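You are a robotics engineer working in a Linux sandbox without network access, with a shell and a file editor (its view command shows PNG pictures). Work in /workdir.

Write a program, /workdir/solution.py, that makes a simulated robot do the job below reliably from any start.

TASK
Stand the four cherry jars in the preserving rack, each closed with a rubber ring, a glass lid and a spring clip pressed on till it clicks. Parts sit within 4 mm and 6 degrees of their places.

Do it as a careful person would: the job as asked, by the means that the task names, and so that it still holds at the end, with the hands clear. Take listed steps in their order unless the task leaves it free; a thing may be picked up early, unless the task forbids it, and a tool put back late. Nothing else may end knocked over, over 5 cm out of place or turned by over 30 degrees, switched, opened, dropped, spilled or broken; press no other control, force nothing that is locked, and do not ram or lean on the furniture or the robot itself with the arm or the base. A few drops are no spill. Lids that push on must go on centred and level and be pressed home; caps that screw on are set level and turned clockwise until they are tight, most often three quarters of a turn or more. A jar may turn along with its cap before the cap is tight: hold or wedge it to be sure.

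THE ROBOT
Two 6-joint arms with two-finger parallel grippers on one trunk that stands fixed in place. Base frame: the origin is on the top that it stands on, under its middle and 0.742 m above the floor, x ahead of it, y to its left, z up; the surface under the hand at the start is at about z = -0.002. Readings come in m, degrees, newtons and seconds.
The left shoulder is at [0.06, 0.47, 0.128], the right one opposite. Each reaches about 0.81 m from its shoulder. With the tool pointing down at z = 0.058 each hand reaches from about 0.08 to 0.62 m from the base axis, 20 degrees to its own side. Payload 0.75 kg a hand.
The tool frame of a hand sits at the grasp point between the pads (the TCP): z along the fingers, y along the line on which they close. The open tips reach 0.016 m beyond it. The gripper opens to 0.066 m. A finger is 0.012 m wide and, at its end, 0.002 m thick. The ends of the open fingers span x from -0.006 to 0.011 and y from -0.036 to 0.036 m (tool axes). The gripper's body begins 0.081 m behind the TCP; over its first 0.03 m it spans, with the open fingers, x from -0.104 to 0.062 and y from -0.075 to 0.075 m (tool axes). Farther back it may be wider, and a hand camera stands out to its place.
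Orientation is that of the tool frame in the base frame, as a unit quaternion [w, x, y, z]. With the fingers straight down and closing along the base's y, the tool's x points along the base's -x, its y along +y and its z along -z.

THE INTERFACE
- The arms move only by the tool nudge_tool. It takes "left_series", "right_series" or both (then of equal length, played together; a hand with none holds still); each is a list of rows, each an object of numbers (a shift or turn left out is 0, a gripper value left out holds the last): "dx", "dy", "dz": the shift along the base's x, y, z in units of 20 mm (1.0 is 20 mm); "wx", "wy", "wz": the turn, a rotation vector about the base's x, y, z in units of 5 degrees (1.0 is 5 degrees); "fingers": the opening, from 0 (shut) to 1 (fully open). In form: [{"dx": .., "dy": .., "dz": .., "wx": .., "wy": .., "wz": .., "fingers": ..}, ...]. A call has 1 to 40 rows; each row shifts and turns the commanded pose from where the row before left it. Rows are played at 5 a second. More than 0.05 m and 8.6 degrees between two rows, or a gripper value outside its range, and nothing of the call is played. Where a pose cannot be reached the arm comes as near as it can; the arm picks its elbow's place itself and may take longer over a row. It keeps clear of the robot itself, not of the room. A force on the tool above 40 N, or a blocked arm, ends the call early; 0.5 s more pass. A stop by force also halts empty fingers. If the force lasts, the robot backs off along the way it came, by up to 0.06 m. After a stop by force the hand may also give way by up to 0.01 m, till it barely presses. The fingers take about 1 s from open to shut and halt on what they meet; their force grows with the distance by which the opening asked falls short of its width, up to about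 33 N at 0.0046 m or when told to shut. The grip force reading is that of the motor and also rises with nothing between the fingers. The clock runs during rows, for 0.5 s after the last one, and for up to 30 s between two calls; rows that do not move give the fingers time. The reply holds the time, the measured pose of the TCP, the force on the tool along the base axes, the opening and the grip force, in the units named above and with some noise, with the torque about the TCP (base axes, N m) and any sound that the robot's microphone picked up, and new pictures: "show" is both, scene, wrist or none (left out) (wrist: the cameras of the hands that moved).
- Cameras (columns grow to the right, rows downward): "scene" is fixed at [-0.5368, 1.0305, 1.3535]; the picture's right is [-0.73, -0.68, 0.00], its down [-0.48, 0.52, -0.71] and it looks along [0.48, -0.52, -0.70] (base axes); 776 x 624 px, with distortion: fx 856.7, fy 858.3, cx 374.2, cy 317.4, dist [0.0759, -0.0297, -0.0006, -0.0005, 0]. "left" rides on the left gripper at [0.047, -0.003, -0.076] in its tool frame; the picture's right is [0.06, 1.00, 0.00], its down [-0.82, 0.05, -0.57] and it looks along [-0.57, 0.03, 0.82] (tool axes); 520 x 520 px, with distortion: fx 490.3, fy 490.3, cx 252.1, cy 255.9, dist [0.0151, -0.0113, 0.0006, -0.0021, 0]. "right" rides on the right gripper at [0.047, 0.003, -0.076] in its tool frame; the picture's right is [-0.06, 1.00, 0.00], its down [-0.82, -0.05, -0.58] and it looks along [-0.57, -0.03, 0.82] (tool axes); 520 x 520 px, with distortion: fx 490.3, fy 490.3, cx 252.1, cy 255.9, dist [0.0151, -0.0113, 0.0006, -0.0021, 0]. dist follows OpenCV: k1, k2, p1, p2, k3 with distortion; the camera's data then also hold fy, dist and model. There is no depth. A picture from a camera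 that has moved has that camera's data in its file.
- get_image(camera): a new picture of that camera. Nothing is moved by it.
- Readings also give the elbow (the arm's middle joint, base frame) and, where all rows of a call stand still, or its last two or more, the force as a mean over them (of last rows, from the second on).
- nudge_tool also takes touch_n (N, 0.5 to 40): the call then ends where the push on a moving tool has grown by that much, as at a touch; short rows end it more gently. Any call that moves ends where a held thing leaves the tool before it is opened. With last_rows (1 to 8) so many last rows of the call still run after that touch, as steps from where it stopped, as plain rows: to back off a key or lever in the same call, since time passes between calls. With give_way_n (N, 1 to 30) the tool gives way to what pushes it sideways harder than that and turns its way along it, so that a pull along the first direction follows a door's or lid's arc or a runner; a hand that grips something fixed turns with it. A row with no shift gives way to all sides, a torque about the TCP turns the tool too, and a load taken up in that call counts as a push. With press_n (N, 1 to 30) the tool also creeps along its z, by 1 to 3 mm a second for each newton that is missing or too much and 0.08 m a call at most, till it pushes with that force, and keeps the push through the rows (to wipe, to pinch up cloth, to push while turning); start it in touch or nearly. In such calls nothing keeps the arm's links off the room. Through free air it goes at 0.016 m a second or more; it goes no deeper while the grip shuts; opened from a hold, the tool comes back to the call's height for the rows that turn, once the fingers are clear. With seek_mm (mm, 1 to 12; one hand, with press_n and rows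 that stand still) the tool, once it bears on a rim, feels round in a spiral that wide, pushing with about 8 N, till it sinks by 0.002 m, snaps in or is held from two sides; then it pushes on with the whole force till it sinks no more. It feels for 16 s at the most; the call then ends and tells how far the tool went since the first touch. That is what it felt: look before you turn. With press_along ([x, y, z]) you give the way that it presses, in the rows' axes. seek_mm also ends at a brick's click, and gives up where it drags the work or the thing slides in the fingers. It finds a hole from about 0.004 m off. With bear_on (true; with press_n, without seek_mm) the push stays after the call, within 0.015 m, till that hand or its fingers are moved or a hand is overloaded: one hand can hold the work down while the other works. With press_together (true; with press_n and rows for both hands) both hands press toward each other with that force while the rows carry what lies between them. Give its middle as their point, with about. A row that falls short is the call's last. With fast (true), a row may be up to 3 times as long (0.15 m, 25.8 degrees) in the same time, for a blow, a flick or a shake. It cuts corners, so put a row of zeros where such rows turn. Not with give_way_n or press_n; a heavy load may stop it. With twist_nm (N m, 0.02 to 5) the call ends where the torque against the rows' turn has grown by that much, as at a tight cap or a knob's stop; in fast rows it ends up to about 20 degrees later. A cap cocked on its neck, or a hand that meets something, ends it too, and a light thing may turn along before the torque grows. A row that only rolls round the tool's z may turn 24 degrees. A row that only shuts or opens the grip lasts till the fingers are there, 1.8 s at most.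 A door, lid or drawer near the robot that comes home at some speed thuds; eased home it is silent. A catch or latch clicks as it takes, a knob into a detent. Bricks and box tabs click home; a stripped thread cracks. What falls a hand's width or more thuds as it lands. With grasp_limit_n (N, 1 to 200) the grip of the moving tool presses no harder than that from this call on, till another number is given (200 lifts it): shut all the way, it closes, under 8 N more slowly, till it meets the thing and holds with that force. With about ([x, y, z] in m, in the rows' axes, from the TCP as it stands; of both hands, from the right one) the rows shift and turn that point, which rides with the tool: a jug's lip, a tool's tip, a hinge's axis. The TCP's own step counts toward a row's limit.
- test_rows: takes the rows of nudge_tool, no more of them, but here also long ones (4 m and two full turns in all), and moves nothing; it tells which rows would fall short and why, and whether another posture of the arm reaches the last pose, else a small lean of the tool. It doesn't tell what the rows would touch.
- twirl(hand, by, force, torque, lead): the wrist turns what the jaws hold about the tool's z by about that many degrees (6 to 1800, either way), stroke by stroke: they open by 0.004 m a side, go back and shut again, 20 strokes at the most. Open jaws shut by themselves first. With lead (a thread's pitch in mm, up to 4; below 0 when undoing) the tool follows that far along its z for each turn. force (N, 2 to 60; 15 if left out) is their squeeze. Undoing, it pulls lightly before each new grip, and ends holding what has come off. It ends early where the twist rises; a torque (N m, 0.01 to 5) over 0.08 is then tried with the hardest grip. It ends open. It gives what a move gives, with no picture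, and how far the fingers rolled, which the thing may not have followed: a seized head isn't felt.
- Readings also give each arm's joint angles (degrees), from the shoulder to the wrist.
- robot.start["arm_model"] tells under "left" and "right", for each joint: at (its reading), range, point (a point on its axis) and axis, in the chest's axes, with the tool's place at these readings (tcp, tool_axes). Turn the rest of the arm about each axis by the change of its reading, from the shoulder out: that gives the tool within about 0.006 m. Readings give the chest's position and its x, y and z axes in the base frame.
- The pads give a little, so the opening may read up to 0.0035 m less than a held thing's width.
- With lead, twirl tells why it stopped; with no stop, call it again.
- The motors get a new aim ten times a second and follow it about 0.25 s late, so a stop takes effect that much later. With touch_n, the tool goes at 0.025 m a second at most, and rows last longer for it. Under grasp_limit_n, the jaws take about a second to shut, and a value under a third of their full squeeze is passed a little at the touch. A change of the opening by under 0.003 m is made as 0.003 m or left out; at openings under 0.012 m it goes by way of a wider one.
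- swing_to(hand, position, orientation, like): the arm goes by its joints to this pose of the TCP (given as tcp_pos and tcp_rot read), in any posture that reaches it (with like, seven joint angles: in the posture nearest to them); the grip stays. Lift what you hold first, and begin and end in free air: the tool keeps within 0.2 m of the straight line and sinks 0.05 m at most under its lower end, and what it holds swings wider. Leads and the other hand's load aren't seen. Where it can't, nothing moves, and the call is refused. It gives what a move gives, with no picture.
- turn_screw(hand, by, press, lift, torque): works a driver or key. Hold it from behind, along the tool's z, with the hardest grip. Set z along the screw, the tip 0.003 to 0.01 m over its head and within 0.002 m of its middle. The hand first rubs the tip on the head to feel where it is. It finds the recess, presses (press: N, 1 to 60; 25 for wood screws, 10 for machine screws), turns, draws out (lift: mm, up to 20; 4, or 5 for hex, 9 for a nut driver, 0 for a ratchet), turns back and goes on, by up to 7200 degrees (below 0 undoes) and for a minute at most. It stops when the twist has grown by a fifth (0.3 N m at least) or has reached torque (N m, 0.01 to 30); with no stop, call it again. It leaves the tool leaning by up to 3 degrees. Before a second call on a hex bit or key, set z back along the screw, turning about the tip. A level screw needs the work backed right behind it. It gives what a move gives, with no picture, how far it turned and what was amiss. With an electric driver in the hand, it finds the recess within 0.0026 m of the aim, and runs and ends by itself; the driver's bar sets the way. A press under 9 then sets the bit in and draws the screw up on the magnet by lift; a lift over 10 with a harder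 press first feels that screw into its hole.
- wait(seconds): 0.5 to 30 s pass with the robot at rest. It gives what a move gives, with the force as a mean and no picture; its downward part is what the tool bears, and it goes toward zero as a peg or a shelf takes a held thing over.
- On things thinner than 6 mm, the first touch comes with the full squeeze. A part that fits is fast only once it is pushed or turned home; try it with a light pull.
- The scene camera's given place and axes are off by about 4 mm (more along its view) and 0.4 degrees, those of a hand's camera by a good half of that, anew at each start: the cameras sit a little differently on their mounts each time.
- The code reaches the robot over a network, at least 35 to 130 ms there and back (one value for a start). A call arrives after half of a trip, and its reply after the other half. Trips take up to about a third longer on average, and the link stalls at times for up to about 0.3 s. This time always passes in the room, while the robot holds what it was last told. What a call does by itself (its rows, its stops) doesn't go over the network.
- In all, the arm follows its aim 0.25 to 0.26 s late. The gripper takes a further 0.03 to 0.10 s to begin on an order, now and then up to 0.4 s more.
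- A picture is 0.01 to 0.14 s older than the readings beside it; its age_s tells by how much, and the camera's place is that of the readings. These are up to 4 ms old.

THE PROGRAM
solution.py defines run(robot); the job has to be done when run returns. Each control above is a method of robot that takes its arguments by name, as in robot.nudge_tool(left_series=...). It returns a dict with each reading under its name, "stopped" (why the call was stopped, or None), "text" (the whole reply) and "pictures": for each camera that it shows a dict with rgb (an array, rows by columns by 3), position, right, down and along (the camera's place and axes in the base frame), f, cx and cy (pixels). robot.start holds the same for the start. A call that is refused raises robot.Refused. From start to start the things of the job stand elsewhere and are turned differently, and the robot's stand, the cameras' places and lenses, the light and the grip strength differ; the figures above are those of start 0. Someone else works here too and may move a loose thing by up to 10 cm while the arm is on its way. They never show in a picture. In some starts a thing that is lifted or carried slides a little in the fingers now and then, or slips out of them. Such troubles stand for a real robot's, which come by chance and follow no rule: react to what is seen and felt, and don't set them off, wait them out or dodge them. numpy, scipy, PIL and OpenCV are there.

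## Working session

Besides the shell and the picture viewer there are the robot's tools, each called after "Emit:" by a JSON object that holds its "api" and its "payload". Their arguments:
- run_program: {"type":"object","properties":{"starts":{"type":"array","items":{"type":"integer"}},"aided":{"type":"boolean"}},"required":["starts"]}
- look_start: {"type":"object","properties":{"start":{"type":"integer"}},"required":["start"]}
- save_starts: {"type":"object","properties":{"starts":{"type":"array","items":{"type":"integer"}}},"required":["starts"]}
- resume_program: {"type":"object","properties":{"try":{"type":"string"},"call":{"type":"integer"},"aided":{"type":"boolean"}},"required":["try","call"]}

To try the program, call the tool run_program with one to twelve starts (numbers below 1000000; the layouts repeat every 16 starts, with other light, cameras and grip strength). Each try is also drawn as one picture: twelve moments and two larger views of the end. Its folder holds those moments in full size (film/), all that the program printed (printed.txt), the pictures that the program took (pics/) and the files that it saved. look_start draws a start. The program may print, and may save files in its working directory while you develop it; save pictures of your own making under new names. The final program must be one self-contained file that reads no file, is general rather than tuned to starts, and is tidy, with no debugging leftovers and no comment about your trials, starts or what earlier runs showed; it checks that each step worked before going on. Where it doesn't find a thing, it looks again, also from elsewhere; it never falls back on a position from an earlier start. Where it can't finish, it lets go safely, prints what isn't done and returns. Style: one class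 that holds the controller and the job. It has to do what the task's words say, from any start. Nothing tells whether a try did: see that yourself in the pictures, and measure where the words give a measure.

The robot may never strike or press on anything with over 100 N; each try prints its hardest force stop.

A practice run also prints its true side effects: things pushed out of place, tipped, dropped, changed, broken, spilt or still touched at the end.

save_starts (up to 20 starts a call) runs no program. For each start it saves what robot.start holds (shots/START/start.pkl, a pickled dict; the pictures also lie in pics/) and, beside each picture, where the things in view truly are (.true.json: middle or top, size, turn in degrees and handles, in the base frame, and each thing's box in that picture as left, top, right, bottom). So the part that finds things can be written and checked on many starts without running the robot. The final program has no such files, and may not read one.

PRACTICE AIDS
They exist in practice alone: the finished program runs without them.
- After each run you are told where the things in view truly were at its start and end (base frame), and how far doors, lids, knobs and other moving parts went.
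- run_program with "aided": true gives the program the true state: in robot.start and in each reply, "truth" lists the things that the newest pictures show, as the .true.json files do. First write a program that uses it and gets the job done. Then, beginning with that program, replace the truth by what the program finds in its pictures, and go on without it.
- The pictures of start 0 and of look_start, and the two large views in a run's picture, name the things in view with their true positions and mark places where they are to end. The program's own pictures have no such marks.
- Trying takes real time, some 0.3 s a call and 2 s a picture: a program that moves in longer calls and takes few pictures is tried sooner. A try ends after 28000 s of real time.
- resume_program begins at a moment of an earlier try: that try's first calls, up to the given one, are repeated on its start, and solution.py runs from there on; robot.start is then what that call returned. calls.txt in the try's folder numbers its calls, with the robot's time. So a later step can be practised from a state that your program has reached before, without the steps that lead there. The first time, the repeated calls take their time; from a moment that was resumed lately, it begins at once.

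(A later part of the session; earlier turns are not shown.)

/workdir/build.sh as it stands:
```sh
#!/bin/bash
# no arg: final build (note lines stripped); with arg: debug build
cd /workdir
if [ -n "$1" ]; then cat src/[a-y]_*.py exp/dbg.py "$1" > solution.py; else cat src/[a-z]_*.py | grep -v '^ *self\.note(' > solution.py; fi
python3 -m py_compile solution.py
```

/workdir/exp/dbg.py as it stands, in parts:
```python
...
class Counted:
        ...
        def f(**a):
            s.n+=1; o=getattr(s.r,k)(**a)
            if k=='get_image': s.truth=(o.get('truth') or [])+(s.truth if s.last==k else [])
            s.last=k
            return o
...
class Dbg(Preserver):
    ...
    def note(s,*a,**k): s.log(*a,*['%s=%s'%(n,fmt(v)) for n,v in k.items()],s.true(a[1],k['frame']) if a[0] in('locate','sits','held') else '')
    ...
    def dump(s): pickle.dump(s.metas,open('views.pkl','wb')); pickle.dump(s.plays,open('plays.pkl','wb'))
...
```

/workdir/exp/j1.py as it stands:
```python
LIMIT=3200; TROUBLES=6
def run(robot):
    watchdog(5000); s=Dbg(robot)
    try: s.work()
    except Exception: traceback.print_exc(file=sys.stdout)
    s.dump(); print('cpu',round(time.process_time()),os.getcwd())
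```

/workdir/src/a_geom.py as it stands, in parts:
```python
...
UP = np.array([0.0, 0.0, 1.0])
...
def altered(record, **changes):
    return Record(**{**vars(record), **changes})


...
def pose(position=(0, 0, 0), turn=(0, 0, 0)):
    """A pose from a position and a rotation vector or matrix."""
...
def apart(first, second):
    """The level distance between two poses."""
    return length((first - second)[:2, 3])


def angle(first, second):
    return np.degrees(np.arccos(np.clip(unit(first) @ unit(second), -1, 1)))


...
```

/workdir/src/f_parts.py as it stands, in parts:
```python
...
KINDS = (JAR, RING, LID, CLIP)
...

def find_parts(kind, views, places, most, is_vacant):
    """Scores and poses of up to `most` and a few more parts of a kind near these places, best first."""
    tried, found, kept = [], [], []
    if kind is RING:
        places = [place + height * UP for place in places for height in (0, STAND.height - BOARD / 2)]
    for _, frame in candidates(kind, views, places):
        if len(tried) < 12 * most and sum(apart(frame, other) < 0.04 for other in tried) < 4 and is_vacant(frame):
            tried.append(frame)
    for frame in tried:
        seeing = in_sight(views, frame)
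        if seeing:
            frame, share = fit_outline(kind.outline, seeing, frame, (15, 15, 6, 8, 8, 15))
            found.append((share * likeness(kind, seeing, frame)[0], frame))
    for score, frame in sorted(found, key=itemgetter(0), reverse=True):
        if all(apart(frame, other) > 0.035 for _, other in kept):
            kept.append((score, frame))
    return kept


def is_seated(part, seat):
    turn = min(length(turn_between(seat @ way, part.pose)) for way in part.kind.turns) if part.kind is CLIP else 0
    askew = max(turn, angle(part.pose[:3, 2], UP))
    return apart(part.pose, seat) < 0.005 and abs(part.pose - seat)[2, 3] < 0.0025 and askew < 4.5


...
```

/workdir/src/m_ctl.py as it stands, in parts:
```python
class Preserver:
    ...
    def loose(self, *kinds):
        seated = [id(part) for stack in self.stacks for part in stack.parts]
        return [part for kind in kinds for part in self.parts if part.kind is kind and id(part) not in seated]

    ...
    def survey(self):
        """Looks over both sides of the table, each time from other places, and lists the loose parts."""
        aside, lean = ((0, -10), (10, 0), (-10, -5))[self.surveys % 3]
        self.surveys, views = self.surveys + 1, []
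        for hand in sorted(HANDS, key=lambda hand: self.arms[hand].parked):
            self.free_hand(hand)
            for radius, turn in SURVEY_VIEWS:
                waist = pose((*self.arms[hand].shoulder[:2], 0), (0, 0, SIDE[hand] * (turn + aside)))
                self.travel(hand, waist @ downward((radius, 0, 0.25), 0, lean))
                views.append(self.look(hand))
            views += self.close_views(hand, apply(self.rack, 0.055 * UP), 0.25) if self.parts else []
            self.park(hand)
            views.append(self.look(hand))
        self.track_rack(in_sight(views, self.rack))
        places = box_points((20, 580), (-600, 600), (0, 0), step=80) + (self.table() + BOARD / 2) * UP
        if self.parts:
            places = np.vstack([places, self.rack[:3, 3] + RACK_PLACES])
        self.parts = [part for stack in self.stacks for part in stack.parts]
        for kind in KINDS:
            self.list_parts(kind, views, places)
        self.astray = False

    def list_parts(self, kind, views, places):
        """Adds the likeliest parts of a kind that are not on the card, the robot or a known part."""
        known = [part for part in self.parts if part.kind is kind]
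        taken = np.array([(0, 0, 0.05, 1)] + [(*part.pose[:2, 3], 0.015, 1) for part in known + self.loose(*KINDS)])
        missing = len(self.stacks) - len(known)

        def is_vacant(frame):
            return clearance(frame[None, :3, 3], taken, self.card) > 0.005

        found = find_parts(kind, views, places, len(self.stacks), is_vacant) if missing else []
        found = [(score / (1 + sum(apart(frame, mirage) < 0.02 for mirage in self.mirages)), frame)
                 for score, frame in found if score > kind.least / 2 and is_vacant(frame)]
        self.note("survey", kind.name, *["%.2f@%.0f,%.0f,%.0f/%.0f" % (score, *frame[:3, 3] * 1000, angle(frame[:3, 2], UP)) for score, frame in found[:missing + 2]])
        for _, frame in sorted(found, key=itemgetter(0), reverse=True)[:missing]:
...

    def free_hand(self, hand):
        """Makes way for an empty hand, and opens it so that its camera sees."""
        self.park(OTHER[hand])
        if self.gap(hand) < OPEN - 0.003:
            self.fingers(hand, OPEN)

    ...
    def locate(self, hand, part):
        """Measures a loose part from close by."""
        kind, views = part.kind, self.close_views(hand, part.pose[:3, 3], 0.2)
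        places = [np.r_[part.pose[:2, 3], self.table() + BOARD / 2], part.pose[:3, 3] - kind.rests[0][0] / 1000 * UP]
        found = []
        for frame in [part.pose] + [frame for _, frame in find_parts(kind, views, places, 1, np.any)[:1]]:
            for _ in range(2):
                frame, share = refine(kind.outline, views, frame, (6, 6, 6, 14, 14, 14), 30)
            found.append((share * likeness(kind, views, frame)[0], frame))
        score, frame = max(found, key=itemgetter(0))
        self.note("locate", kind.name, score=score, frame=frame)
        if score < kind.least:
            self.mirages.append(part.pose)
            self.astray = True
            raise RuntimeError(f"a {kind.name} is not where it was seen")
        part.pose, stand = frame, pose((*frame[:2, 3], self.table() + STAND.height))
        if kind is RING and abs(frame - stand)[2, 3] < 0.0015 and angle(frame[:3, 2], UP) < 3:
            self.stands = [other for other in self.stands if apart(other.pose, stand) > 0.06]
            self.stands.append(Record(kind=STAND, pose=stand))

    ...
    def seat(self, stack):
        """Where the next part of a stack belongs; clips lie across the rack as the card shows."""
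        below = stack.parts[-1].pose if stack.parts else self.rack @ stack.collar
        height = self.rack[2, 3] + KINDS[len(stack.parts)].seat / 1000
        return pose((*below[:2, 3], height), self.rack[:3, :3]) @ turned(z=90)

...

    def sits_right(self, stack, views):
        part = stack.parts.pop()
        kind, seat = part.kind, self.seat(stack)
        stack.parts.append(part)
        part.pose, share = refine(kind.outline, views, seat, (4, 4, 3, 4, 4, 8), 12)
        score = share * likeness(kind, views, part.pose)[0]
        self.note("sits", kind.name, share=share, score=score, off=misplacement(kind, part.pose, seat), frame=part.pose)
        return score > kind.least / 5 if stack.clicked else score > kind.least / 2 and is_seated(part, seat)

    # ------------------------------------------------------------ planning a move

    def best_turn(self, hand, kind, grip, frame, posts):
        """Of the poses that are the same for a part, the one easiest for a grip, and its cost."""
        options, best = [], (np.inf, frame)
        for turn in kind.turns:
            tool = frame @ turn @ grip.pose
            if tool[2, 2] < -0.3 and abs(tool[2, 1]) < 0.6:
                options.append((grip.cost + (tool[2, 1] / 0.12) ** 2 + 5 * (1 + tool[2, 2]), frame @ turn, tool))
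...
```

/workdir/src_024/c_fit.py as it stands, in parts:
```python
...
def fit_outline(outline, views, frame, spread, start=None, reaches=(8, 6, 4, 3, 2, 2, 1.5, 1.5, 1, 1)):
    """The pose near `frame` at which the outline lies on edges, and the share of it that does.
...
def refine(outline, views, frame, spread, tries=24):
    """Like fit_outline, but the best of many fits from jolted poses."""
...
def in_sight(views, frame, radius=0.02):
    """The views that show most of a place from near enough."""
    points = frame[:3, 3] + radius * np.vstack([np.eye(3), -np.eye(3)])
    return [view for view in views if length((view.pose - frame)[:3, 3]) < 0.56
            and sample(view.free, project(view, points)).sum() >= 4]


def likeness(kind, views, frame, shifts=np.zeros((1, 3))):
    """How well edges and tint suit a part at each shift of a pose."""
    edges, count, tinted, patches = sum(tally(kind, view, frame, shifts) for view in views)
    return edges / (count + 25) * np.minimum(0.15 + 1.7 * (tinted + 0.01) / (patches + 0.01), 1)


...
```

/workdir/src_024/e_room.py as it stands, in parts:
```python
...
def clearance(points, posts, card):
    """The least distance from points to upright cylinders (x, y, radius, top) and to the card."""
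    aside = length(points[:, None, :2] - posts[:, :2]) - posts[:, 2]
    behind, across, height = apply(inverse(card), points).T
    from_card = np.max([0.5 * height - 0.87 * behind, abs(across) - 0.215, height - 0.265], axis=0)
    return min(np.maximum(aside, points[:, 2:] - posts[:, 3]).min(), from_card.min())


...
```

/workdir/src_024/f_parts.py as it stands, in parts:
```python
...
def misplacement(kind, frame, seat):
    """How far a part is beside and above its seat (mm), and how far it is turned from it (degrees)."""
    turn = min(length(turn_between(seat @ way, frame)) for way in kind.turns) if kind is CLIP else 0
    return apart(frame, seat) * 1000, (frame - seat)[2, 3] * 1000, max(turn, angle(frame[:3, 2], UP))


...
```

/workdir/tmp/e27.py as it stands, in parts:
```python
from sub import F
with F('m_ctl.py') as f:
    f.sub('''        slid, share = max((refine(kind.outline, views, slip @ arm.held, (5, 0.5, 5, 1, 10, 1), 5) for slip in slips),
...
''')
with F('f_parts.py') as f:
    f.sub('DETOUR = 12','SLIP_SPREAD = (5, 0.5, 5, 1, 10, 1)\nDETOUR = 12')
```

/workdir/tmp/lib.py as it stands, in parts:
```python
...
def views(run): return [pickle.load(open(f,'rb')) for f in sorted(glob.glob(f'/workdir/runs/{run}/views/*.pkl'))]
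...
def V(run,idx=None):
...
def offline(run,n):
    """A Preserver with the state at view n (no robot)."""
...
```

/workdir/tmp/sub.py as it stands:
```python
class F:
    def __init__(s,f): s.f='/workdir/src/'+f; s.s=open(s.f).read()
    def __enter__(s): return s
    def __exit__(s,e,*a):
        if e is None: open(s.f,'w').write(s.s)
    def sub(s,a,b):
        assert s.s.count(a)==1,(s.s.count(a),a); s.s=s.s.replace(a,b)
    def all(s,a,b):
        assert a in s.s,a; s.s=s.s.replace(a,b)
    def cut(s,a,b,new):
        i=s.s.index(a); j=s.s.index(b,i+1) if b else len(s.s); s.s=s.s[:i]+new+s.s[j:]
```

```bash
cd /workdir/tmp && cat > e28.py <<'EOF'
from sub import F
with F('m_ctl.py') as f:
    f.cut('''        for kind in KINDS:
            self.list_parts(''','''    def free_hand(self, hand):''','''        for kind in KINDS:
            missing = len(self.stacks) - sum(part.kind is kind for part in self.parts)
            found = find_parts(kind, views, places, len(self.stacks), self.vacancy(kind)) if missing else []
            found = [(score / (1 + sum(apart(frame, mirage) < 0.02 for mirage in self.mirages)), frame)
                     for score, frame in found if score > kind.least / 2]
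            self.note("survey", kind.name, *["%.2f@%.0f,%.0f,%.0f/%.0f" % (score, *frame[:3, 3] * 1000, angle(frame[:3, 2], UP)) for score, frame in found[:missing + 2]])
            for _, frame in sorted(found, key=itemgetter(0), reverse=True)[:missing]:
                self.parts.append(Record(kind=kind, pose=frame, rank=apart(frame, self.rack), hemmed=False))
        self.astray = False

    def vacancy(self, kind, spared=None):
        """A test of whether a part of this kind could be at a pose: not on the card, the robot or a known part."""
        rivals = [part for part in self.parts if part.kind is kind] + self.loose(*KINDS)
        posts = np.array([(0, 0, 0.05, 1)] + [(*part.pose[:2, 3], 0.015, 1) for part in rivals if part is not spared])
        return lambda frame: clearance(frame[None, :3, 3], posts, self.card) > 0.005

''')
    f.sub('''        found = []
        for frame in [part.pose] + [frame for _, frame in find_parts(kind, views, places, 1, np.any)[:1]]:''','''        is_vacant, found = self.vacancy(kind, part), []
        for frame in [part.pose] + [frame for _, frame in find_parts(kind, views, places, 1, is_vacant)[:1]]:''')
    f.sub('''found.append((share * likeness(kind, views, frame)[0], frame))''','''found.append((is_vacant(frame) * share * likeness(kind, views, frame)[0], frame))''')
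with F('f_parts.py') as f:
    f.sub('if all(apart(frame, other) > 0.035','if is_vacant(frame) and all(apart(frame, other) > 0.035')
EOF
python3 e28.py; cat > g4.py <<'EOF'
from lib import *
D={}
for run in sys.argv[1:]:
    M=pickle.load(open(f'../runs/{run}/views.pkl','rb')); done=set()
    for i,m in enumerate(M[:-1]):
        n=sum(map(len,m.stacks))
        if m.tag=='close_views/inspect'==M[i+1].tag and n not in done and n%2==0:
            done.add(n); s,m=offline(run,min(i+2,len(M)-1)); v=V(run,[i,i+1])
            for st in s.stacks:
                L=len(st.parts); full=st.parts
                for lev in (L-1,L):
                    if 0<=lev<4:
                        st.parts=full[:lev]; k=KINDS[lev]; seat=s.seat(st); T,sh=refine(k.outline,v,seat,(4,4,3,4,4,8),12); lk=likeness(k,v,T)[0]
                        ok=is_seated(Record(kind=k,pose=T),seat)
                        under=likeness(KINDS[lev-1],v,full[lev-1].pose)[0]*fit_outline(KINDS[lev-1].outline,v,full[lev-1].pose,(2,2,.5,1,1,1))[1] if lev else 0
                        D.setdefault((k.name,lev<L),[]).append((sh,lk,sh*lk*ok,under,sh*lk/(under+1e-3)))
                st.parts=full
pickle.dump(D,open('g4_%s.pkl'%sys.argv[1],'wb'))
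EOF
export OMP_NUM_THREADS=1; (python3 g4.py 024_start16 024_start18 024_start19 024_start20 &  python3 g4.py 024_start25 024_start26 024_start28 024_start30; wait); python3 -c "
import pickle,numpy as np
A,B=[pickle.load(open(f'g4_024_start{s}.pkl','rb')) for s in (16,25)]
for k in sorted(A):
    a=np.array(A[k]+B[k]); print(k,len(a),*[np.percentile(a[:,j],[0,5,50] if k[1] else [50,95,100]).round(2) for j in range(5)])"
```

```text
('clip', False) 64 [0.06 0.1  0.2 ] [0.09 0.15 0.2 ] [0.   0.01 0.04] [0.28 0.34 0.37] [0.02 0.06 0.12]
('clip', True) 36 [0.36 0.42 0.51] [0.43 0.49 0.57] [0.   0.2  0.29] [0.09 0.11 0.15] [1.5  1.54 1.84]
('jar', False) 48 [0.07 0.09 0.1 ] [0.02 0.02 0.03] [0. 0. 0.] [0. 0. 0.] [1.26 1.92 2.38]
('jar', True) 64 [0.22 0.24 0.37] [0.18 0.26 0.4 ] [0.05 0.07 0.14] [0. 0. 0.] [ 46.52  71.62 142.92]
('lid', False) 64 [0.27 0.34 0.37] [0.14 0.23 0.31] [0.03 0.05 0.09] [0.45 0.48 0.5 ] [0.08 0.13 0.2 ]
('lid', True) 64 [0.33 0.37 0.45] [0.48 0.5  0.61] [0.18 0.19 0.28] [0.02 0.02 0.05] [2.59 3.06 5.11]
('ring', False) 64 [0.24 0.32 0.36] [0.09 0.24 0.28] [0.02 0.07 0.08] [0.14 0.22 0.23] [0.17 0.43 0.9 ]
('ring', True) 64 [0.56 0.59 0.66] [0.55 0.62 0.68] [0.33 0.37 0.45] [0.03 0.05 0.12] [1.84 2.18 3.63]
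```

```bash
cd /workdir/tmp && cat > e29.py <<'EOF'
from sub import F
with F('m_ctl.py') as f:
    f.sub('''                frame, share = refine(kind.outline, views, frame, (6, 6, 6, 14, 14, 14), 30)
            found.append((is_vacant(frame) * share * likeness(kind, views, frame)[0], frame))''','''                score, frame = measure(kind, views, frame, (6, 6, 6, 14, 14, 14), 30)
            found.append((is_vacant(frame) * score, frame))''')
    f.cut('''    def sits_right(self, stack, views):''','''    # ------------------------------------------------------------ planning''','''    def sits_right(self, stack, views):
        """Whether the top part is in its seat, and shows more plainly than the part that it covers."""
        *under, part = stack.parts
        kind, seat = part.kind, self.seat(altered(stack, parts=under))
        score, part.pose = measure(kind, views, seat, (4, 4, 3, 4, 4, 8), 12)
        bare = measure(under[-1].kind, views, under[-1].pose, (2, 2, 0.5, 1, 1, 1))[0] if under else 0
        self.note("sits", kind.name, score=score, bare=bare, off=misplacement(kind, part.pose, seat), frame=part.pose)
        return score > max(kind.least / 3, 0.7 * bare) and (stack.clicked or is_seated(part, seat))

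''')
with F('f_parts.py') as f:
    f.cut('''    for frame in tried:
        seeing''','''    for score, frame in sorted(found''','''    found = [measure(kind, in_sight(views, frame), frame, (15, 15, 6, 8, 8, 15))
             for frame in tried if in_sight(views, frame)]
''')
    f.sub('tried, found, kept = [], [], []','tried, kept = [], []')
    f.sub('''def find_parts(''','''def measure(kind, views, frame, spread, tries=0):
    """How plainly a part shows near a pose, and its exact pose."""
    frame, share = refine(kind.outline, views, frame, spread, tries)
    return share * likeness(kind, views, frame)[0], frame


def find_parts(''')
EOF
python3 e29.py; export OMP_NUM_THREADS=1; (python3 p1.py 0 10 > o1.txt 2>&1 &  python3 p1.py 5 14 > o2.txt 2>&1; wait); cat o1.txt o2.txt | cut -c1-170
```

```text
survey jar 0.34@381,346,43/0 0.34@329,239,43/0 0.17@400,539,38/1 0.15@428,270,43/0
survey ring 0.56@278,-334,25/3 0.53@260,-138,24/2 0.50@355,-129,24/2 0.46@270,-236,24/1
survey lid 0.44@403,-276,13/1 0.40@447,-101,13/0 0.36@303,-188,13/0 0.31@496,-230,13/0
survey clip 0.31@183,214,12/89 0.30@159,312,12/179 0.29@209,513,15/180 0.24@275,507,11/87 0.11@362,-370,17/174 0.10@145,-565,10/89
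0 survey 18
   clip left 18 [ 2.   2.9 14.8] 241  183.3  213.9   11.8  -12.5  -55.9 yaw -12.5 ->  240.0  248.0   22.1  -10.9   -0.0 yaw -90.0 9.2s
   clip left 29 [ 7.5  1.  29.9] 241  159.1  312.1   11.7   -0.3    0.8 yaw -80.1 ->  228.0  324.0   14.0   -0.0   57.3 yaw -180.0 8.8s
   clip left 22 [ 5.5  1.  29.9] 241  208.7  512.8   14.6   -0.4    0.0 yaw 7.9 ->  308.0  444.0   14.0   -0.0   57.3 yaw -180.0 9.0s
survey jar 0.30@372,214,38/0 0.29@432,419,38/0 0.14@572,292,22/85 0.14@466,181,38/1
survey ring 0.63@210,-367,21/3 0.56@216,-270,22/1 0.56@222,-171,19/1 0.54@317,-177,19/2
survey lid 0.47@349,-285,8/1 0.43@320,-397,5/2 0.42@412,-181,8/1 0.35@451,-334,8/0
survey clip 0.26@225,413,7/91 0.23@426,327,6/91 0.21@272,268,7/90 0.19@123,160,1/89 0.11@139,-567,5/85 0.09@160,630,6/87
10 survey 18
   clip left 18 [ 0.4  6.9 14.8] 241  272.5  268.4    7.5   24.0   52.0 yaw 155.2 ->  204.0    0.0    9.2   -5.5   -9.5 yaw -30.0 8.5s
   clip left 18 [ 0.5  6.9 14.6] 241  122.9  160.5    1.3   49.3   29.2 yaw 120.6 ->  180.0  100.0    9.2   -9.5   -5.5 yaw -60.0 9.8s
   clip left 30 [ 1.5  0.8 29.9] 241  224.8  413.4    6.9  -31.9  -47.6 yaw -34.0 ->  272.0  372.0    9.1   -0.0   57.3 yaw -180.0 8.6s
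survey jar 0.32@497,257,42/0 0.22@350,165,43/0 0.19@377,361,38/1 0.13@432,164,42/0
survey ring 0.60@230,-292,25/4 0.59@224,-389,26/3 0.56@235,-193,23/2 0.51@330,-199,24/2
survey lid 0.44@293,-290,11/2 0.39@440,-437,12/1 0.39@420,-301,12/1 0.29@409,-169,12/1
survey clip 0.37@232,434,14/179 0.30@252,139,13/88 0.24@414,424,6/90 0.18@89,163,6/85 0.10@137,379,9/89 0.09@152,547,9/91
5 survey 18
   clip left 18 [ 0.4  2.9 15.9] 241  251.7  138.9   12.8  -57.2   -1.1 yaw -88.9 ->  268.0  172.0   21.6  -10.9   -0.0 yaw -90.0 9.8s
   clip left 24 [ 0.1  0.  30.1] 241   88.8  162.9    6.5  -22.4  -52.5 yaw -23.0 ->  104.0  160.0    5.5  -28.6   49.6 yaw -150.0 10.0s
   clip left 22 [ 5.5  1.  29.9] 241  231.6  433.7   14.3   -0.6    0.0 yaw -2.0 ->  276.0  364.0   13.5   -0.0   57.3 yaw -180.0 9.1s
survey jar 0.19@320,295,35/1 0.12@438,543,33/6 0.11@439,274,36/1 0.10@302,579,23/82
survey ring 0.58@258,-292,21/1 0.51@259,-193,19/2 0.50@258,-95,19/2 0.48@353,-94,18/2
survey lid 0.36@437,-230,7/0 0.35@439,-87,6/1 0.35@321,-250,7/1 0.33@456,-351,4/10
survey clip 0.30@203,497,5/93 0.29@243,362,15/2 0.25@179,323,6/96 0.25@484,442,5/84 0.13@131,372,11/179 0.11@142,-565,4/88
14 survey 17
   clip left 31 [ 0.4  0.  29.9] 241  179.2  322.6    6.2  -36.1   44.2 yaw -140.5 ->  152.0  288.0    0.3  -57.3   -0.0 yaw -90.0 8.7s
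   clip left 23 [ 0.9  0.8 29.9] 241  203.4  497.4    4.7  -52.8  -22.1 yaw -67.1 ->  232.0  456.0    8.3   -0.0   57.3 yaw -180.0 8.7s
```

```bash
cd /workdir && sed -i 's/LIMIT=3200; TROUBLES=6/LIMIT=3600; TROUBLES=10/; s/watchdog(5000)/watchdog(7000)/' exp/j1.py && ./build.sh exp/j1.py
```

```text
(no output)
```

Emit:
{"api": "run_program", "payload": {"starts": [32,33,34,35,37,38,39,40,43,45,47,41], "aided": true}}

```text
start 32: the program ran to its end; ended at 607 s after 304 calls; force stops 0; side effects: none; picture: runs/025_start32/film.png
truly, at the start (base frame, m): preserving rack middle [0.386, -0.043, 0.057], turned -76.0 degrees; cherry jar middle [0.437, 0.167, 0.045], turned -85.0 degrees; rubber ring middle [0.266, -0.24, 0.025], turned -85.0 degrees; glass lid middle [0.501, -0.334, 0.014], turned -49.0 degrees; cherry jar middle [0.391, 0.243, 0.045], turned 75.0 degrees; rubber ring middle [0.274, -0.337, 0.025], turned -85.0 degrees; glass lid middle [0.308, -0.29, 0.014], turned -178.0 degrees; cherry jar middle [0.415, 0.437, 0.037], turned 118.0 degrees; rubber ring middle [0.283, -0.435, 0.025], turned -85.0 degrees; glass lid middle [0.452, -0.204, 0.014], turned -37.0 degrees; cherry jar middle [0.338, 0.136, 0.045], turned 140.0 degrees; rubber ring middle [0.36, -0.231, 0.025], turned -85.0 degrees; glass lid middle [0.407, -0.379, 0.014], turned 107.0 degrees; spring clip middle [0.221, 0.412, 0.014], turned -173.0 degrees; spring clip middle [0.192, 0.113, 0.013], turned -13.0 degrees; spring clip middle [0.169, 0.211, 0.014], turned -81.0 degrees
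truly, at the end (base frame, m): preserving rack middle [0.388, -0.045, 0.057], turned -76.0 degrees; cherry jar middle [0.44, -0.076, 0.045], turned 156.0 degrees; rubber ring middle [0.266, -0.24, 0.025], turned -85.0 degrees; glass lid middle [0.501, -0.334, 0.014], turned -49.0 degrees; cherry jar middle [0.357, -0.097, 0.045], turned -149.0 degrees; rubber ring middle [0.274, -0.337, 0.025], turned -85.0 degrees; glass lid middle [0.308, -0.29, 0.014], turned -178.0 degrees; cherry jar middle [0.42, 0.006, 0.045], turned -18.0 degrees; rubber ring middle [0.283, -0.435, 0.025], turned -85.0 degrees; glass lid middle [0.452, -0.204, 0.014], turned -37.0 degrees; cherry jar middle [0.336, -0.014, 0.045], turned 95.0 degrees; rubber ring middle [0.36, -0.231, 0.025], turned -85.0 degrees; glass lid middle [0.407, -0.379, 0.014], turned 107.0 degrees; spring clip middle [0.221, 0.412, 0.014], turned -173.0 degrees; spring clip middle [0.192, 0.113, 0.013], turned -13.0 degrees; spring clip middle [0.169, 0.211, 0.014], turned -81.0 degrees
295 s: the jar does not go into its place
Traceback (most recent call last):
  File "solution.py", line 1529, in run
    try: s.work()
         ~~~~~~^^
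  File "solution.py", line 1454, in work
    if not self.attempt(self.advance, stack):
           ~~~~~~~~~~~~^^^^^^^^^^^^^^^^^^^^^
  File "solution.py", line 1524, in attempt
    ok=super().attempt(step,*a); s.troubles+=not ok; s.fresh=not ok; return ok
  File "solution.py", line 1440, in attempt
    step(*arguments)
    ~~~~^^^^^^^^^^^^
  File "solution.py", line 1416, in advance
    hand, grip, part.pose, spot = self.plan(part, self.seat(stack), stack.failures)
                                  ~~~~~~~~~^^^^^^^^^^^^^^^^^^^^^^^^^^^^^^^^^^^^^^^^
  File "solution.py", line 1189, in plan
    around = np.vstack([posts, *self.supports(part)])
                                ~~~~~~~~~~~~~^^^^^^
  File "solution.py", line 863, in supports
    return [(*other.pose[:2, 3], other.kind.core / 1000 - 0.003, top_of(other) - 0.003) for other in under]
                                 ^^^^^^^^^^^^^^^
AttributeError: 'types.SimpleNamespace' object has no attribute 'core'
cpu 62 /workdir/runs/025_start32

start 33: the program ran to its end; ended at 577 s after 268 calls; force stops 0; side effects: none; picture: runs/025_start33/film.png
truly, at the start (base frame, m): preserving rack middle [0.385, -0.004, 0.054], turned -93.0 degrees; cherry jar middle [0.468, 0.154, 0.041], turned 54.0 degrees; rubber ring middle [0.223, -0.191, 0.022], turned -89.0 degrees; glass lid middle [0.46, -0.295, 0.011], turned -30.0 degrees; cherry jar middle [0.344, 0.39, 0.041], turned -26.0 degrees; rubber ring middle [0.224, -0.289, 0.022], turned -89.0 degrees; glass lid middle [0.332, -0.252, 0.011], turned 162.0 degrees; cherry jar middle [0.345, 0.258, 0.041], turned 174.0 degrees; rubber ring middle [0.225, -0.387, 0.022], turned -89.0 degrees; glass lid middle [0.413, -0.189, 0.011], turned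 -89.0 degrees; cherry jar middle [0.384, 0.156, 0.041], turned 86.0 degrees; rubber ring middle [0.318, -0.19, 0.022], turned -89.0 degrees; glass lid middle [0.392, -0.41, 0.011], turned 116.0 degrees; spring clip middle [0.25, 0.354, 0.012], turned -20.0 degrees; spring clip middle [0.08, 0.231, 0.004], turned -143.0 degrees; spring clip middle [0.261, 0.221, 0.012], turned 7.0 degrees
truly, at the end (base frame, m): preserving rack middle [0.385, -0.004, 0.054], turned -93.0 degrees; cherry jar middle [0.341, -0.045, 0.041], turned 172.0 degrees; rubber ring middle [0.223, -0.191, 0.022], turned -89.0 degrees; glass lid middle [0.46, -0.295, 0.011], turned -30.0 degrees; cherry jar middle [0.343, 0.041, 0.041], turned -14.0 degrees; rubber ring middle [0.224, -0.289, 0.022], turned -89.0 degrees; glass lid middle [0.332, -0.252, 0.011], turned 162.0 degrees; cherry jar middle [0.43, 0.037, 0.041], turned 173.0 degrees; rubber ring middle [0.225, -0.387, 0.022], turned -89.0 degrees; glass lid middle [0.413, -0.189, 0.011], turned -89.0 degrees; cherry jar middle [0.427, -0.049, 0.041], turned -126.0 degrees; rubber ring middle [0.318, -0.19, 0.022], turned -89.0 degrees; glass lid middle [0.392, -0.41, 0.011], turned 116.0 degrees; spring clip middle [0.25, 0.354, 0.012], turned -20.0 degrees; spring clip middle [0.08, 0.231, 0.004], turned -143.0 degrees; spring clip middle [0.261, 0.221, 0.012], turned 7.0 degrees
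334 s: a jar is not where it was seen
Traceback (most recent call last):
  File "solution.py", line 1529, in run
    try: s.work()
         ~~~~~~^^
  File "solution.py", line 1454, in work
    if not self.attempt(self.advance, stack):
           ~~~~~~~~~~~~^^^^^^^^^^^^^^^^^^^^^
  File "solution.py", line 1524, in attempt
    ok=super().attempt(step,*a); s.troubles+=not ok; s.fresh=not ok; return ok
  File "solution.py", line 1440, in attempt
    step(*arguments)
    ~~~~^^^^^^^^^^^^
  File "solution.py", line 1416, in advance
    hand, grip, part.pose, spot = self.plan(part, self.seat(stack), stack.failures)
                                  ~~~~~~~~~^^^^^^^^^^^^^^^^^^^^^^^^^^^^^^^^^^^^^^^^
  File "solution.py", line 1189, in plan
    around = np.vstack([posts, *self.supports(part)])
                                ~~~~~~~~~~~~~^^^^^^
  File "solution.py", line 863, in supports
    return [(*other.pose[:2, 3], other.kind.core / 1000 - 0.003, top_of(other) - 0.003) for other in under]
                                 ^^^^^^^^^^^^^^^
AttributeError: 'types.SimpleNamespace' object has no attribute 'core'
cpu 89 /workdir/runs/025_start33

start 34: the program ran to its end; ended at 476 s after 226 calls; force stops 0; side effects: none; picture: runs/025_start34/film.png
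truly, at the start (base frame, m): preserving rack middle [0.294, -0.041, 0.054], turned -87.0 degrees; cherry jar middle [0.438, 0.163, 0.041], turned -160.0 degrees; rubber ring middle [0.288, -0.21, 0.022], turned -84.0 degrees; glass lid middle [0.505, -0.4, 0.011], turned 20.0 degrees; cherry jar middle [0.385, 0.445, 0.037], turned -37.0 degrees; rubber ring middle [0.299, -0.308, 0.022], turned -84.0 degrees; glass lid middle [0.364, -0.289, 0.011], turned 85.0 degrees; cherry jar middle [0.282, 0.262, 0.041], turned 86.0 degrees; rubber ring middle [0.31, -0.405, 0.022], turned -84.0 degrees; glass lid middle [0.485, -0.203, 0.011], turned -141.0 degrees; cherry jar middle [0.332, 0.171, 0.041], turned -84.0 degrees; rubber ring middle [0.383, -0.2, 0.022], turned -84.0 degrees; glass lid middle [0.366, -0.477, 0.003], turned 134.0 degrees; spring clip middle [0.146, 0.305, 0.008], turned -12.0 degrees; spring clip middle [0.184, 0.233, 0.012], turned 148.0 degrees; spring clip middle [0.207, 0.153, 0.012], turned -13.0 degrees
truly, at the end (base frame, m): preserving rack middle [0.294, -0.041, 0.054], turned -87.0 degrees; cherry jar middle [0.253, -0.085, 0.041], turned -53.0 degrees; rubber ring middle [0.288, -0.21, 0.022], turned -84.0 degrees; glass lid middle [0.505, -0.4, 0.011], turned 20.0 degrees; cherry jar middle [0.249, 0.001, 0.041], turned -156.0 degrees; rubber ring middle [0.299, -0.308, 0.022], turned -84.0 degrees; glass lid middle [0.364, -0.289, 0.011], turned 85.0 degrees; cherry jar middle [0.336, 0.005, 0.041], turned -79.0 degrees; rubber ring middle [0.31, -0.405, 0.022], turned -84.0 degrees; glass lid middle [0.485, -0.203, 0.011], turned -141.0 degrees; cherry jar middle [0.34, -0.082, 0.041], turned -23.0 degrees; rubber ring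 middle [0.383, -0.2, 0.022], turned -84.0 degrees; glass lid middle [0.366, -0.477, 0.003], turned 134.0 degrees; spring clip middle [0.146, 0.305, 0.008], turned -12.0 degrees; spring clip middle [0.184, 0.233, 0.012], turned 148.0 degrees; spring clip middle [0.207, 0.153, 0.012], turned -13.0 degrees
Traceback (most recent call last):
  File "solution.py", line 1529, in run
    try: s.work()
         ~~~~~~^^
  File "solution.py", line 1454, in work
    if not self.attempt(self.advance, stack):
           ~~~~~~~~~~~~^^^^^^^^^^^^^^^^^^^^^
  File "solution.py", line 1524, in attempt
    ok=super().attempt(step,*a); s.troubles+=not ok; s.fresh=not ok; return ok
  File "solution.py", line 1440, in attempt
    step(*arguments)
    ~~~~^^^^^^^^^^^^
  File "solution.py", line 1416, in advance
    hand, grip, part.pose, spot = self.plan(part, self.seat(stack), stack.failures)
                                  ~~~~~~~~~^^^^^^^^^^^^^^^^^^^^^^^^^^^^^^^^^^^^^^^^
  File "solution.py", line 1189, in plan
    around = np.vstack([posts, *self.supports(part)])
                                ~~~~~~~~~~~~~^^^^^^
  File "solution.py", line 863, in supports
    return [(*other.pose[:2, 3], other.kind.core / 1000 - 0.003, top_of(other) - 0.003) for other in under]
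                                 ^^^^^^^^^^^^^^^
AttributeError: 'types.SimpleNamespace' object has no attribute 'core'
cpu 53 /workdir/runs/025_start34

start 35: the program ran to its end; ended at 565 s after 283 calls; force stops 0; side effects: none; picture: runs/025_start35/film.png
truly, at the start (base frame, m): preserving rack middle [0.389, -0.048, 0.056], turned -89.0 degrees; cherry jar middle [0.45, 0.116, 0.044], turned 172.0 degrees; rubber ring middle [0.292, -0.24, 0.024], turned -81.0 degrees; glass lid middle [0.557, -0.458, 0.01], turned -85.0 degrees; cherry jar middle [0.474, 0.253, 0.044], turned -48.0 degrees; rubber ring middle [0.307, -0.337, 0.024], turned -81.0 degrees; glass lid middle [0.527, -0.308, 0.013], turned 37.0 degrees; cherry jar middle [0.395, 0.379, 0.044], turned 144.0 degrees; rubber ring middle [0.323, -0.433, 0.024], turned -81.0 degrees; glass lid middle [0.447, -0.209, 0.013], turned -54.0 degrees; cherry jar middle [0.341, 0.143, 0.044], turned 51.0 degrees; rubber ring middle [0.386, -0.225, 0.024], turned -81.0 degrees; glass lid middle [0.437, -0.361, 0.013], turned -53.0 degrees; spring clip middle [0.184, 0.344, 0.012], turned 28.0 degrees; spring clip middle [0.174, 0.249, 0.01], turned -159.0 degrees; spring clip middle [0.158, 0.053, 0.006], turned 156.0 degrees
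truly, at the end (base frame, m): preserving rack middle [0.389, -0.049, 0.056], turned -90.0 degrees; cherry jar middle [0.345, -0.006, 0.044], turned 98.0 degrees; rubber ring middle [0.292, -0.24, 0.024], turned -81.0 degrees; glass lid middle [0.557, -0.458, 0.01], turned -85.0 degrees; cherry jar middle [0.346, -0.092, 0.044], turned 73.0 degrees; rubber ring middle [0.307, -0.337, 0.024], turned -81.0 degrees; glass lid middle [0.527, -0.308, 0.013], turned 37.0 degrees; cherry jar middle [0.432, -0.005, 0.044], turned -171.0 degrees; rubber ring middle [0.323, -0.433, 0.024], turned -81.0 degrees; glass lid middle [0.447, -0.209, 0.013], turned -54.0 degrees; cherry jar middle [0.432, -0.092, 0.044], turned 111.0 degrees; rubber ring middle [0.386, -0.225, 0.024], turned -81.0 degrees; glass lid middle [0.437, -0.361, 0.013], turned -53.0 degrees; spring clip middle [0.183, 0.344, 0.012], turned 28.0 degrees; spring clip middle [0.174, 0.249, 0.01], turned -159.0 degrees; spring clip middle [0.158, 0.053, 0.006], turned 156.0 degrees
280 s: the jar does not go into its place
Traceback (most recent call last):
  File "solution.py", line 1529, in run
    try: s.work()
         ~~~~~~^^
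  File "solution.py", line 1454, in work
    if not self.attempt(self.advance, stack):
           ~~~~~~~~~~~~^^^^^^^^^^^^^^^^^^^^^
  File "solution.py", line 1524, in attempt
    ok=super().attempt(step,*a); s.troubles+=not ok; s.fresh=not ok; return ok
  File "solution.py", line 1440, in attempt
    step(*arguments)
    ~~~~^^^^^^^^^^^^
  File "solution.py", line 1416, in advance
    hand, grip, part.pose, spot = self.plan(part, self.seat(stack), stack.failures)
                                  ~~~~~~~~~^^^^^^^^^^^^^^^^^^^^^^^^^^^^^^^^^^^^^^^^
  File "solution.py", line 1189, in plan
    around = np.vstack([posts, *self.supports(part)])
                                ~~~~~~~~~~~~~^^^^^^
  File "solution.py", line 863, in supports
    return [(*other.pose[:2, 3], other.kind.core / 1000 - 0.003, top_of(other) - 0.003) for other in under]
                                 ^^^^^^^^^^^^^^^
AttributeError: 'types.SimpleNamespace' object has no attribute 'core'
cpu 59 /workdir/runs/025_start35

start 37: the program ran to its end; ended at 622 s after 267 calls; force stops 0; side effects: none; picture: runs/025_start37/film.png
truly, at the start (base frame, m): preserving rack middle [0.333, -0.02, 0.05], turned -93.0 degrees; cherry jar middle [0.436, 0.161, 0.038], turned -127.0 degrees; rubber ring middle [0.238, -0.197, 0.018], turned -93.0 degrees; glass lid middle [0.442, -0.44, 0.007], turned -172.0 degrees; cherry jar middle [0.501, 0.253, 0.038], turned 13.0 degrees; rubber ring middle [0.233, -0.294, 0.018], turned -93.0 degrees; glass lid middle [0.422, -0.305, 0.007], turned -93.0 degrees; cherry jar middle [0.378, 0.358, 0.038], turned -162.0 degrees; rubber ring middle [0.227, -0.392, 0.018], turned -93.0 degrees; glass lid middle [0.412, -0.172, 0.007],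 turned -99.0 degrees; cherry jar middle [0.354, 0.161, 0.038], turned -93.0 degrees; rubber ring middle [0.333, -0.202, 0.018], turned -93.0 degrees; glass lid middle [0.295, -0.293, 0.007], turned 132.0 degrees; spring clip middle [0.237, 0.43, 0.007], turned 178.0 degrees; spring clip middle [0.092, 0.162, 0.0], turned -22.0 degrees; spring clip middle [0.255, 0.135, 0.008], turned -89.0 degrees
truly, at the end (base frame, m): preserving rack middle [0.333, -0.02, 0.05], turned -93.0 degrees; cherry jar middle [0.29, -0.06, 0.038], turned -11.0 degrees; rubber ring middle [0.238, -0.197, 0.018], turned -93.0 degrees; glass lid middle [0.442, -0.44, 0.007], turned -172.0 degrees; cherry jar middle [0.379, 0.021, 0.038], turned 41.0 degrees; rubber ring middle [0.233, -0.294, 0.018], turned -93.0 degrees; glass lid middle [0.422, -0.305, 0.007], turned -93.0 degrees; cherry jar middle [0.293, 0.025, 0.038], turned -54.0 degrees; rubber ring middle [0.227, -0.392, 0.018], turned -93.0 degrees; glass lid middle [0.412, -0.172, 0.007], turned -99.0 degrees; cherry jar middle [0.374, -0.065, 0.038], turned 24.0 degrees; rubber ring middle [0.333, -0.202, 0.018], turned -93.0 degrees; glass lid middle [0.295, -0.293, 0.007], turned 132.0 degrees; spring clip middle [0.237, 0.43, 0.007], turned 178.0 degrees; spring clip middle [0.092, 0.162, 0.0], turned -22.0 degrees; spring clip middle [0.255, 0.135, 0.008], turned -89.0 degrees
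416 s: a jar is not where it was seen
Traceback (most recent call last):
  File "solution.py", line 1529, in run
    try: s.work()
         ~~~~~~^^
  File "solution.py", line 1454, in work
    if not self.attempt(self.advance, stack):
           ~~~~~~~~~~~~^^^^^^^^^^^^^^^^^^^^^
  File "solution.py", line 1524, in attempt
    ok=super().attempt(step,*a); s.troubles+=not ok; s.fresh=not ok; return ok
  File "solution.py", line 1440, in attempt
    step(*arguments)
    ~~~~^^^^^^^^^^^^
  File "solution.py", line 1416, in advance
    hand, grip, part.pose, spot = self.plan(part, self.seat(stack), stack.failures)
                                  ~~~~~~~~~^^^^^^^^^^^^^^^^^^^^^^^^^^^^^^^^^^^^^^^^
  File "solution.py", line 1189, in plan
    around = np.vstack([posts, *self.supports(part)])
                                ~~~~~~~~~~~~~^^^^^^
  File "solution.py", line 863, in supports
    return [(*other.pose[:2, 3], other.kind.core / 1000 - 0.003, top_of(other) - 0.003) for other in under]
                                 ^^^^^^^^^^^^^^^
AttributeError: 'types.SimpleNamespace' object has no attribute 'core'
cpu 91 /workdir/runs/025_start37

start 38: the program ran to its end; ended at 451 s after 209 calls; force stops 0; side effects: none; picture: runs/025_start38/film.png
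truly, at the start (base frame, m): preserving rack middle [0.307, 0.072, 0.052], turned 85.0 degrees; cherry jar middle [0.424, 0.251, 0.04], turned -91.0 degrees; rubber ring middle [0.229, -0.11, 0.02], turned -91.0 degrees; glass lid middle [0.431, -0.321, 0.009], turned -31.0 degrees; cherry jar middle [0.385, 0.356, 0.04], turned 105.0 degrees; rubber ring middle [0.227, -0.208, 0.02], turned -91.0 degrees; glass lid middle [0.317, -0.185, 0.009], turned -162.0 degrees; cherry jar middle [0.443, 0.468, 0.04], turned 86.0 degrees; rubber ring middle [0.225, -0.306, 0.02], turned -91.0 degrees; glass lid middle [0.408, -0.086, 0.009], turned -80.0 degrees; cherry jar middle [0.329, 0.253, 0.04], turned -91.0 degrees; rubber ring middle [0.323, -0.111, 0.02], turned -91.0 degrees; glass lid middle [0.175, -0.383, 0.001], turned 98.0 degrees; spring clip middle [0.114, 0.223, 0.002], turned 93.0 degrees; spring clip middle [0.18, 0.333, 0.008], turned -152.0 degrees; preserving fittings board middle [0.322, -0.209, 0.009], turned -91.0 degrees
truly, at the end (base frame, m): preserving rack middle [0.307, 0.072, 0.052], turned 85.0 degrees; cherry jar middle [0.262, 0.034, 0.04], turned 38.0 degrees; rubber ring middle [0.229, -0.11, 0.02], turned -91.0 degrees; glass lid middle [0.431, -0.321, 0.009], turned -31.0 degrees; cherry jar middle [0.354, 0.111, 0.04], turned 100.0 degrees; rubber ring middle [0.227, -0.208, 0.02], turned -91.0 degrees; glass lid middle [0.317, -0.185, 0.009], turned -162.0 degrees; cherry jar middle [0.268, 0.119, 0.04], turned -9.0 degrees; rubber ring middle [0.225, -0.306, 0.02], turned -91.0 degrees; glass lid middle [0.408, -0.086, 0.009], turned -80.0 degrees; cherry jar middle [0.347, 0.025, 0.04], turned 38.0 degrees; rubber ring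 middle [0.323, -0.111, 0.02], turned -91.0 degrees; glass lid middle [0.175, -0.383, 0.001], turned 98.0 degrees; spring clip middle [0.114, 0.223, 0.002], turned 93.0 degrees; spring clip middle [0.292, 0.367, 0.01], turned 91.0 degrees; preserving fittings board middle [0.322, -0.209, 0.009], turned -91.0 degrees
Traceback (most recent call last):
  File "solution.py", line 1529, in run
    try: s.work()
         ~~~~~~^^
  File "solution.py", line 1454, in work
    if not self.attempt(self.advance, stack):
           ~~~~~~~~~~~~^^^^^^^^^^^^^^^^^^^^^
  File "solution.py", line 1524, in attempt
    ok=super().attempt(step,*a); s.troubles+=not ok; s.fresh=not ok; return ok
  File "solution.py", line 1440, in attempt
    step(*arguments)
    ~~~~^^^^^^^^^^^^
  File "solution.py", line 1416, in advance
    hand, grip, part.pose, spot = self.plan(part, self.seat(stack), stack.failures)
                                  ~~~~~~~~~^^^^^^^^^^^^^^^^^^^^^^^^^^^^^^^^^^^^^^^^
  File "solution.py", line 1189, in plan
    around = np.vstack([posts, *self.supports(part)])
                                ~~~~~~~~~~~~~^^^^^^
  File "solution.py", line 863, in supports
    return [(*other.pose[:2, 3], other.kind.core / 1000 - 0.003, top_of(other) - 0.003) for other in under]
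                                 ^^^^^^^^^^^^^^^
AttributeError: 'types.SimpleNamespace' object has no attribute 'core'
cpu 52 /workdir/runs/025_start38

start 39: the program ran to its end; ended at 588 s after 266 calls; force stops 0; side effects: none; picture: runs/025_start39/film.png
truly, at the start (base frame, m): preserving rack middle [0.357, -0.008, 0.049], turned -83.0 degrees; cherry jar middle [0.428, 0.193, 0.036], turned 15.0 degrees; rubber ring middle [0.254, -0.185, 0.017], turned -92.0 degrees; glass lid middle [0.462, -0.367, 0.006], turned -4.0 degrees; cherry jar middle [0.352, 0.416, 0.036], turned -162.0 degrees; rubber ring middle [0.25, -0.283, 0.017], turned -92.0 degrees; glass lid middle [0.353, -0.424, 0.006], turned 35.0 degrees; cherry jar middle [0.442, 0.402, 0.036], turned 171.0 degrees; rubber ring middle [0.246, -0.381, 0.017], turned -92.0 degrees; glass lid middle [0.454, -0.17, 0.006], turned 24.0 degrees; cherry jar middle [0.315, 0.193, 0.036], turned 93.0 degrees; rubber ring middle [0.349, -0.189, 0.017], turned -92.0 degrees; glass lid middle [0.298, -0.325, 0.006], turned 153.0 degrees; spring clip middle [0.12, 0.314, -0.001], turned -48.0 degrees; spring clip middle [0.098, 0.19, -0.001], turned 96.0 degrees; spring clip middle [0.243, 0.168, 0.014], turned -86.0 degrees
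truly, at the end (base frame, m): preserving rack middle [0.357, -0.008, 0.049], turned -83.0 degrees; cherry jar middle [0.321, -0.056, 0.036], turned -157.0 degrees; rubber ring middle [0.254, -0.185, 0.017], turned -92.0 degrees; glass lid middle [0.462, -0.367, 0.006], turned -4.0 degrees; cherry jar middle [0.311, 0.031, 0.036], turned 86.0 degrees; rubber ring middle [0.25, -0.283, 0.017], turned -92.0 degrees; glass lid middle [0.353, -0.424, 0.006], turned 35.0 degrees; cherry jar middle [0.395, 0.041, 0.036], turned 13.0 degrees; rubber ring middle [0.246, -0.381, 0.017], turned -92.0 degrees; glass lid middle [0.454, -0.17, 0.006], turned 24.0 degrees; cherry jar middle [0.406, -0.045, 0.036], turned -154.0 degrees; rubber ring middle [0.349, -0.189, 0.017], turned -92.0 degrees; glass lid middle [0.298, -0.325, 0.006], turned 153.0 degrees; spring clip middle [0.12, 0.314, -0.001], turned -48.0 degrees; spring clip middle [0.098, 0.19, -0.001], turned 96.0 degrees; spring clip middle [0.243, 0.168, 0.014], turned -86.0 degrees
291 s: a jar is not where it was seen
Traceback (most recent call last):
  File "solution.py", line 1529, in run
    try: s.work()
         ~~~~~~^^
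  File "solution.py", line 1454, in work
    if not self.attempt(self.advance, stack):
           ~~~~~~~~~~~~^^^^^^^^^^^^^^^^^^^^^
  File "solution.py", line 1524, in attempt
    ok=super().attempt(step,*a); s.troubles+=not ok; s.fresh=not ok; return ok
  File "solution.py", line 1440, in attempt
    step(*arguments)
    ~~~~^^^^^^^^^^^^
  File "solution.py", line 1416, in advance
    hand, grip, part.pose, spot = self.plan(part, self.seat(stack), stack.failures)
                                  ~~~~~~~~~^^^^^^^^^^^^^^^^^^^^^^^^^^^^^^^^^^^^^^^^
  File "solution.py", line 1189, in plan
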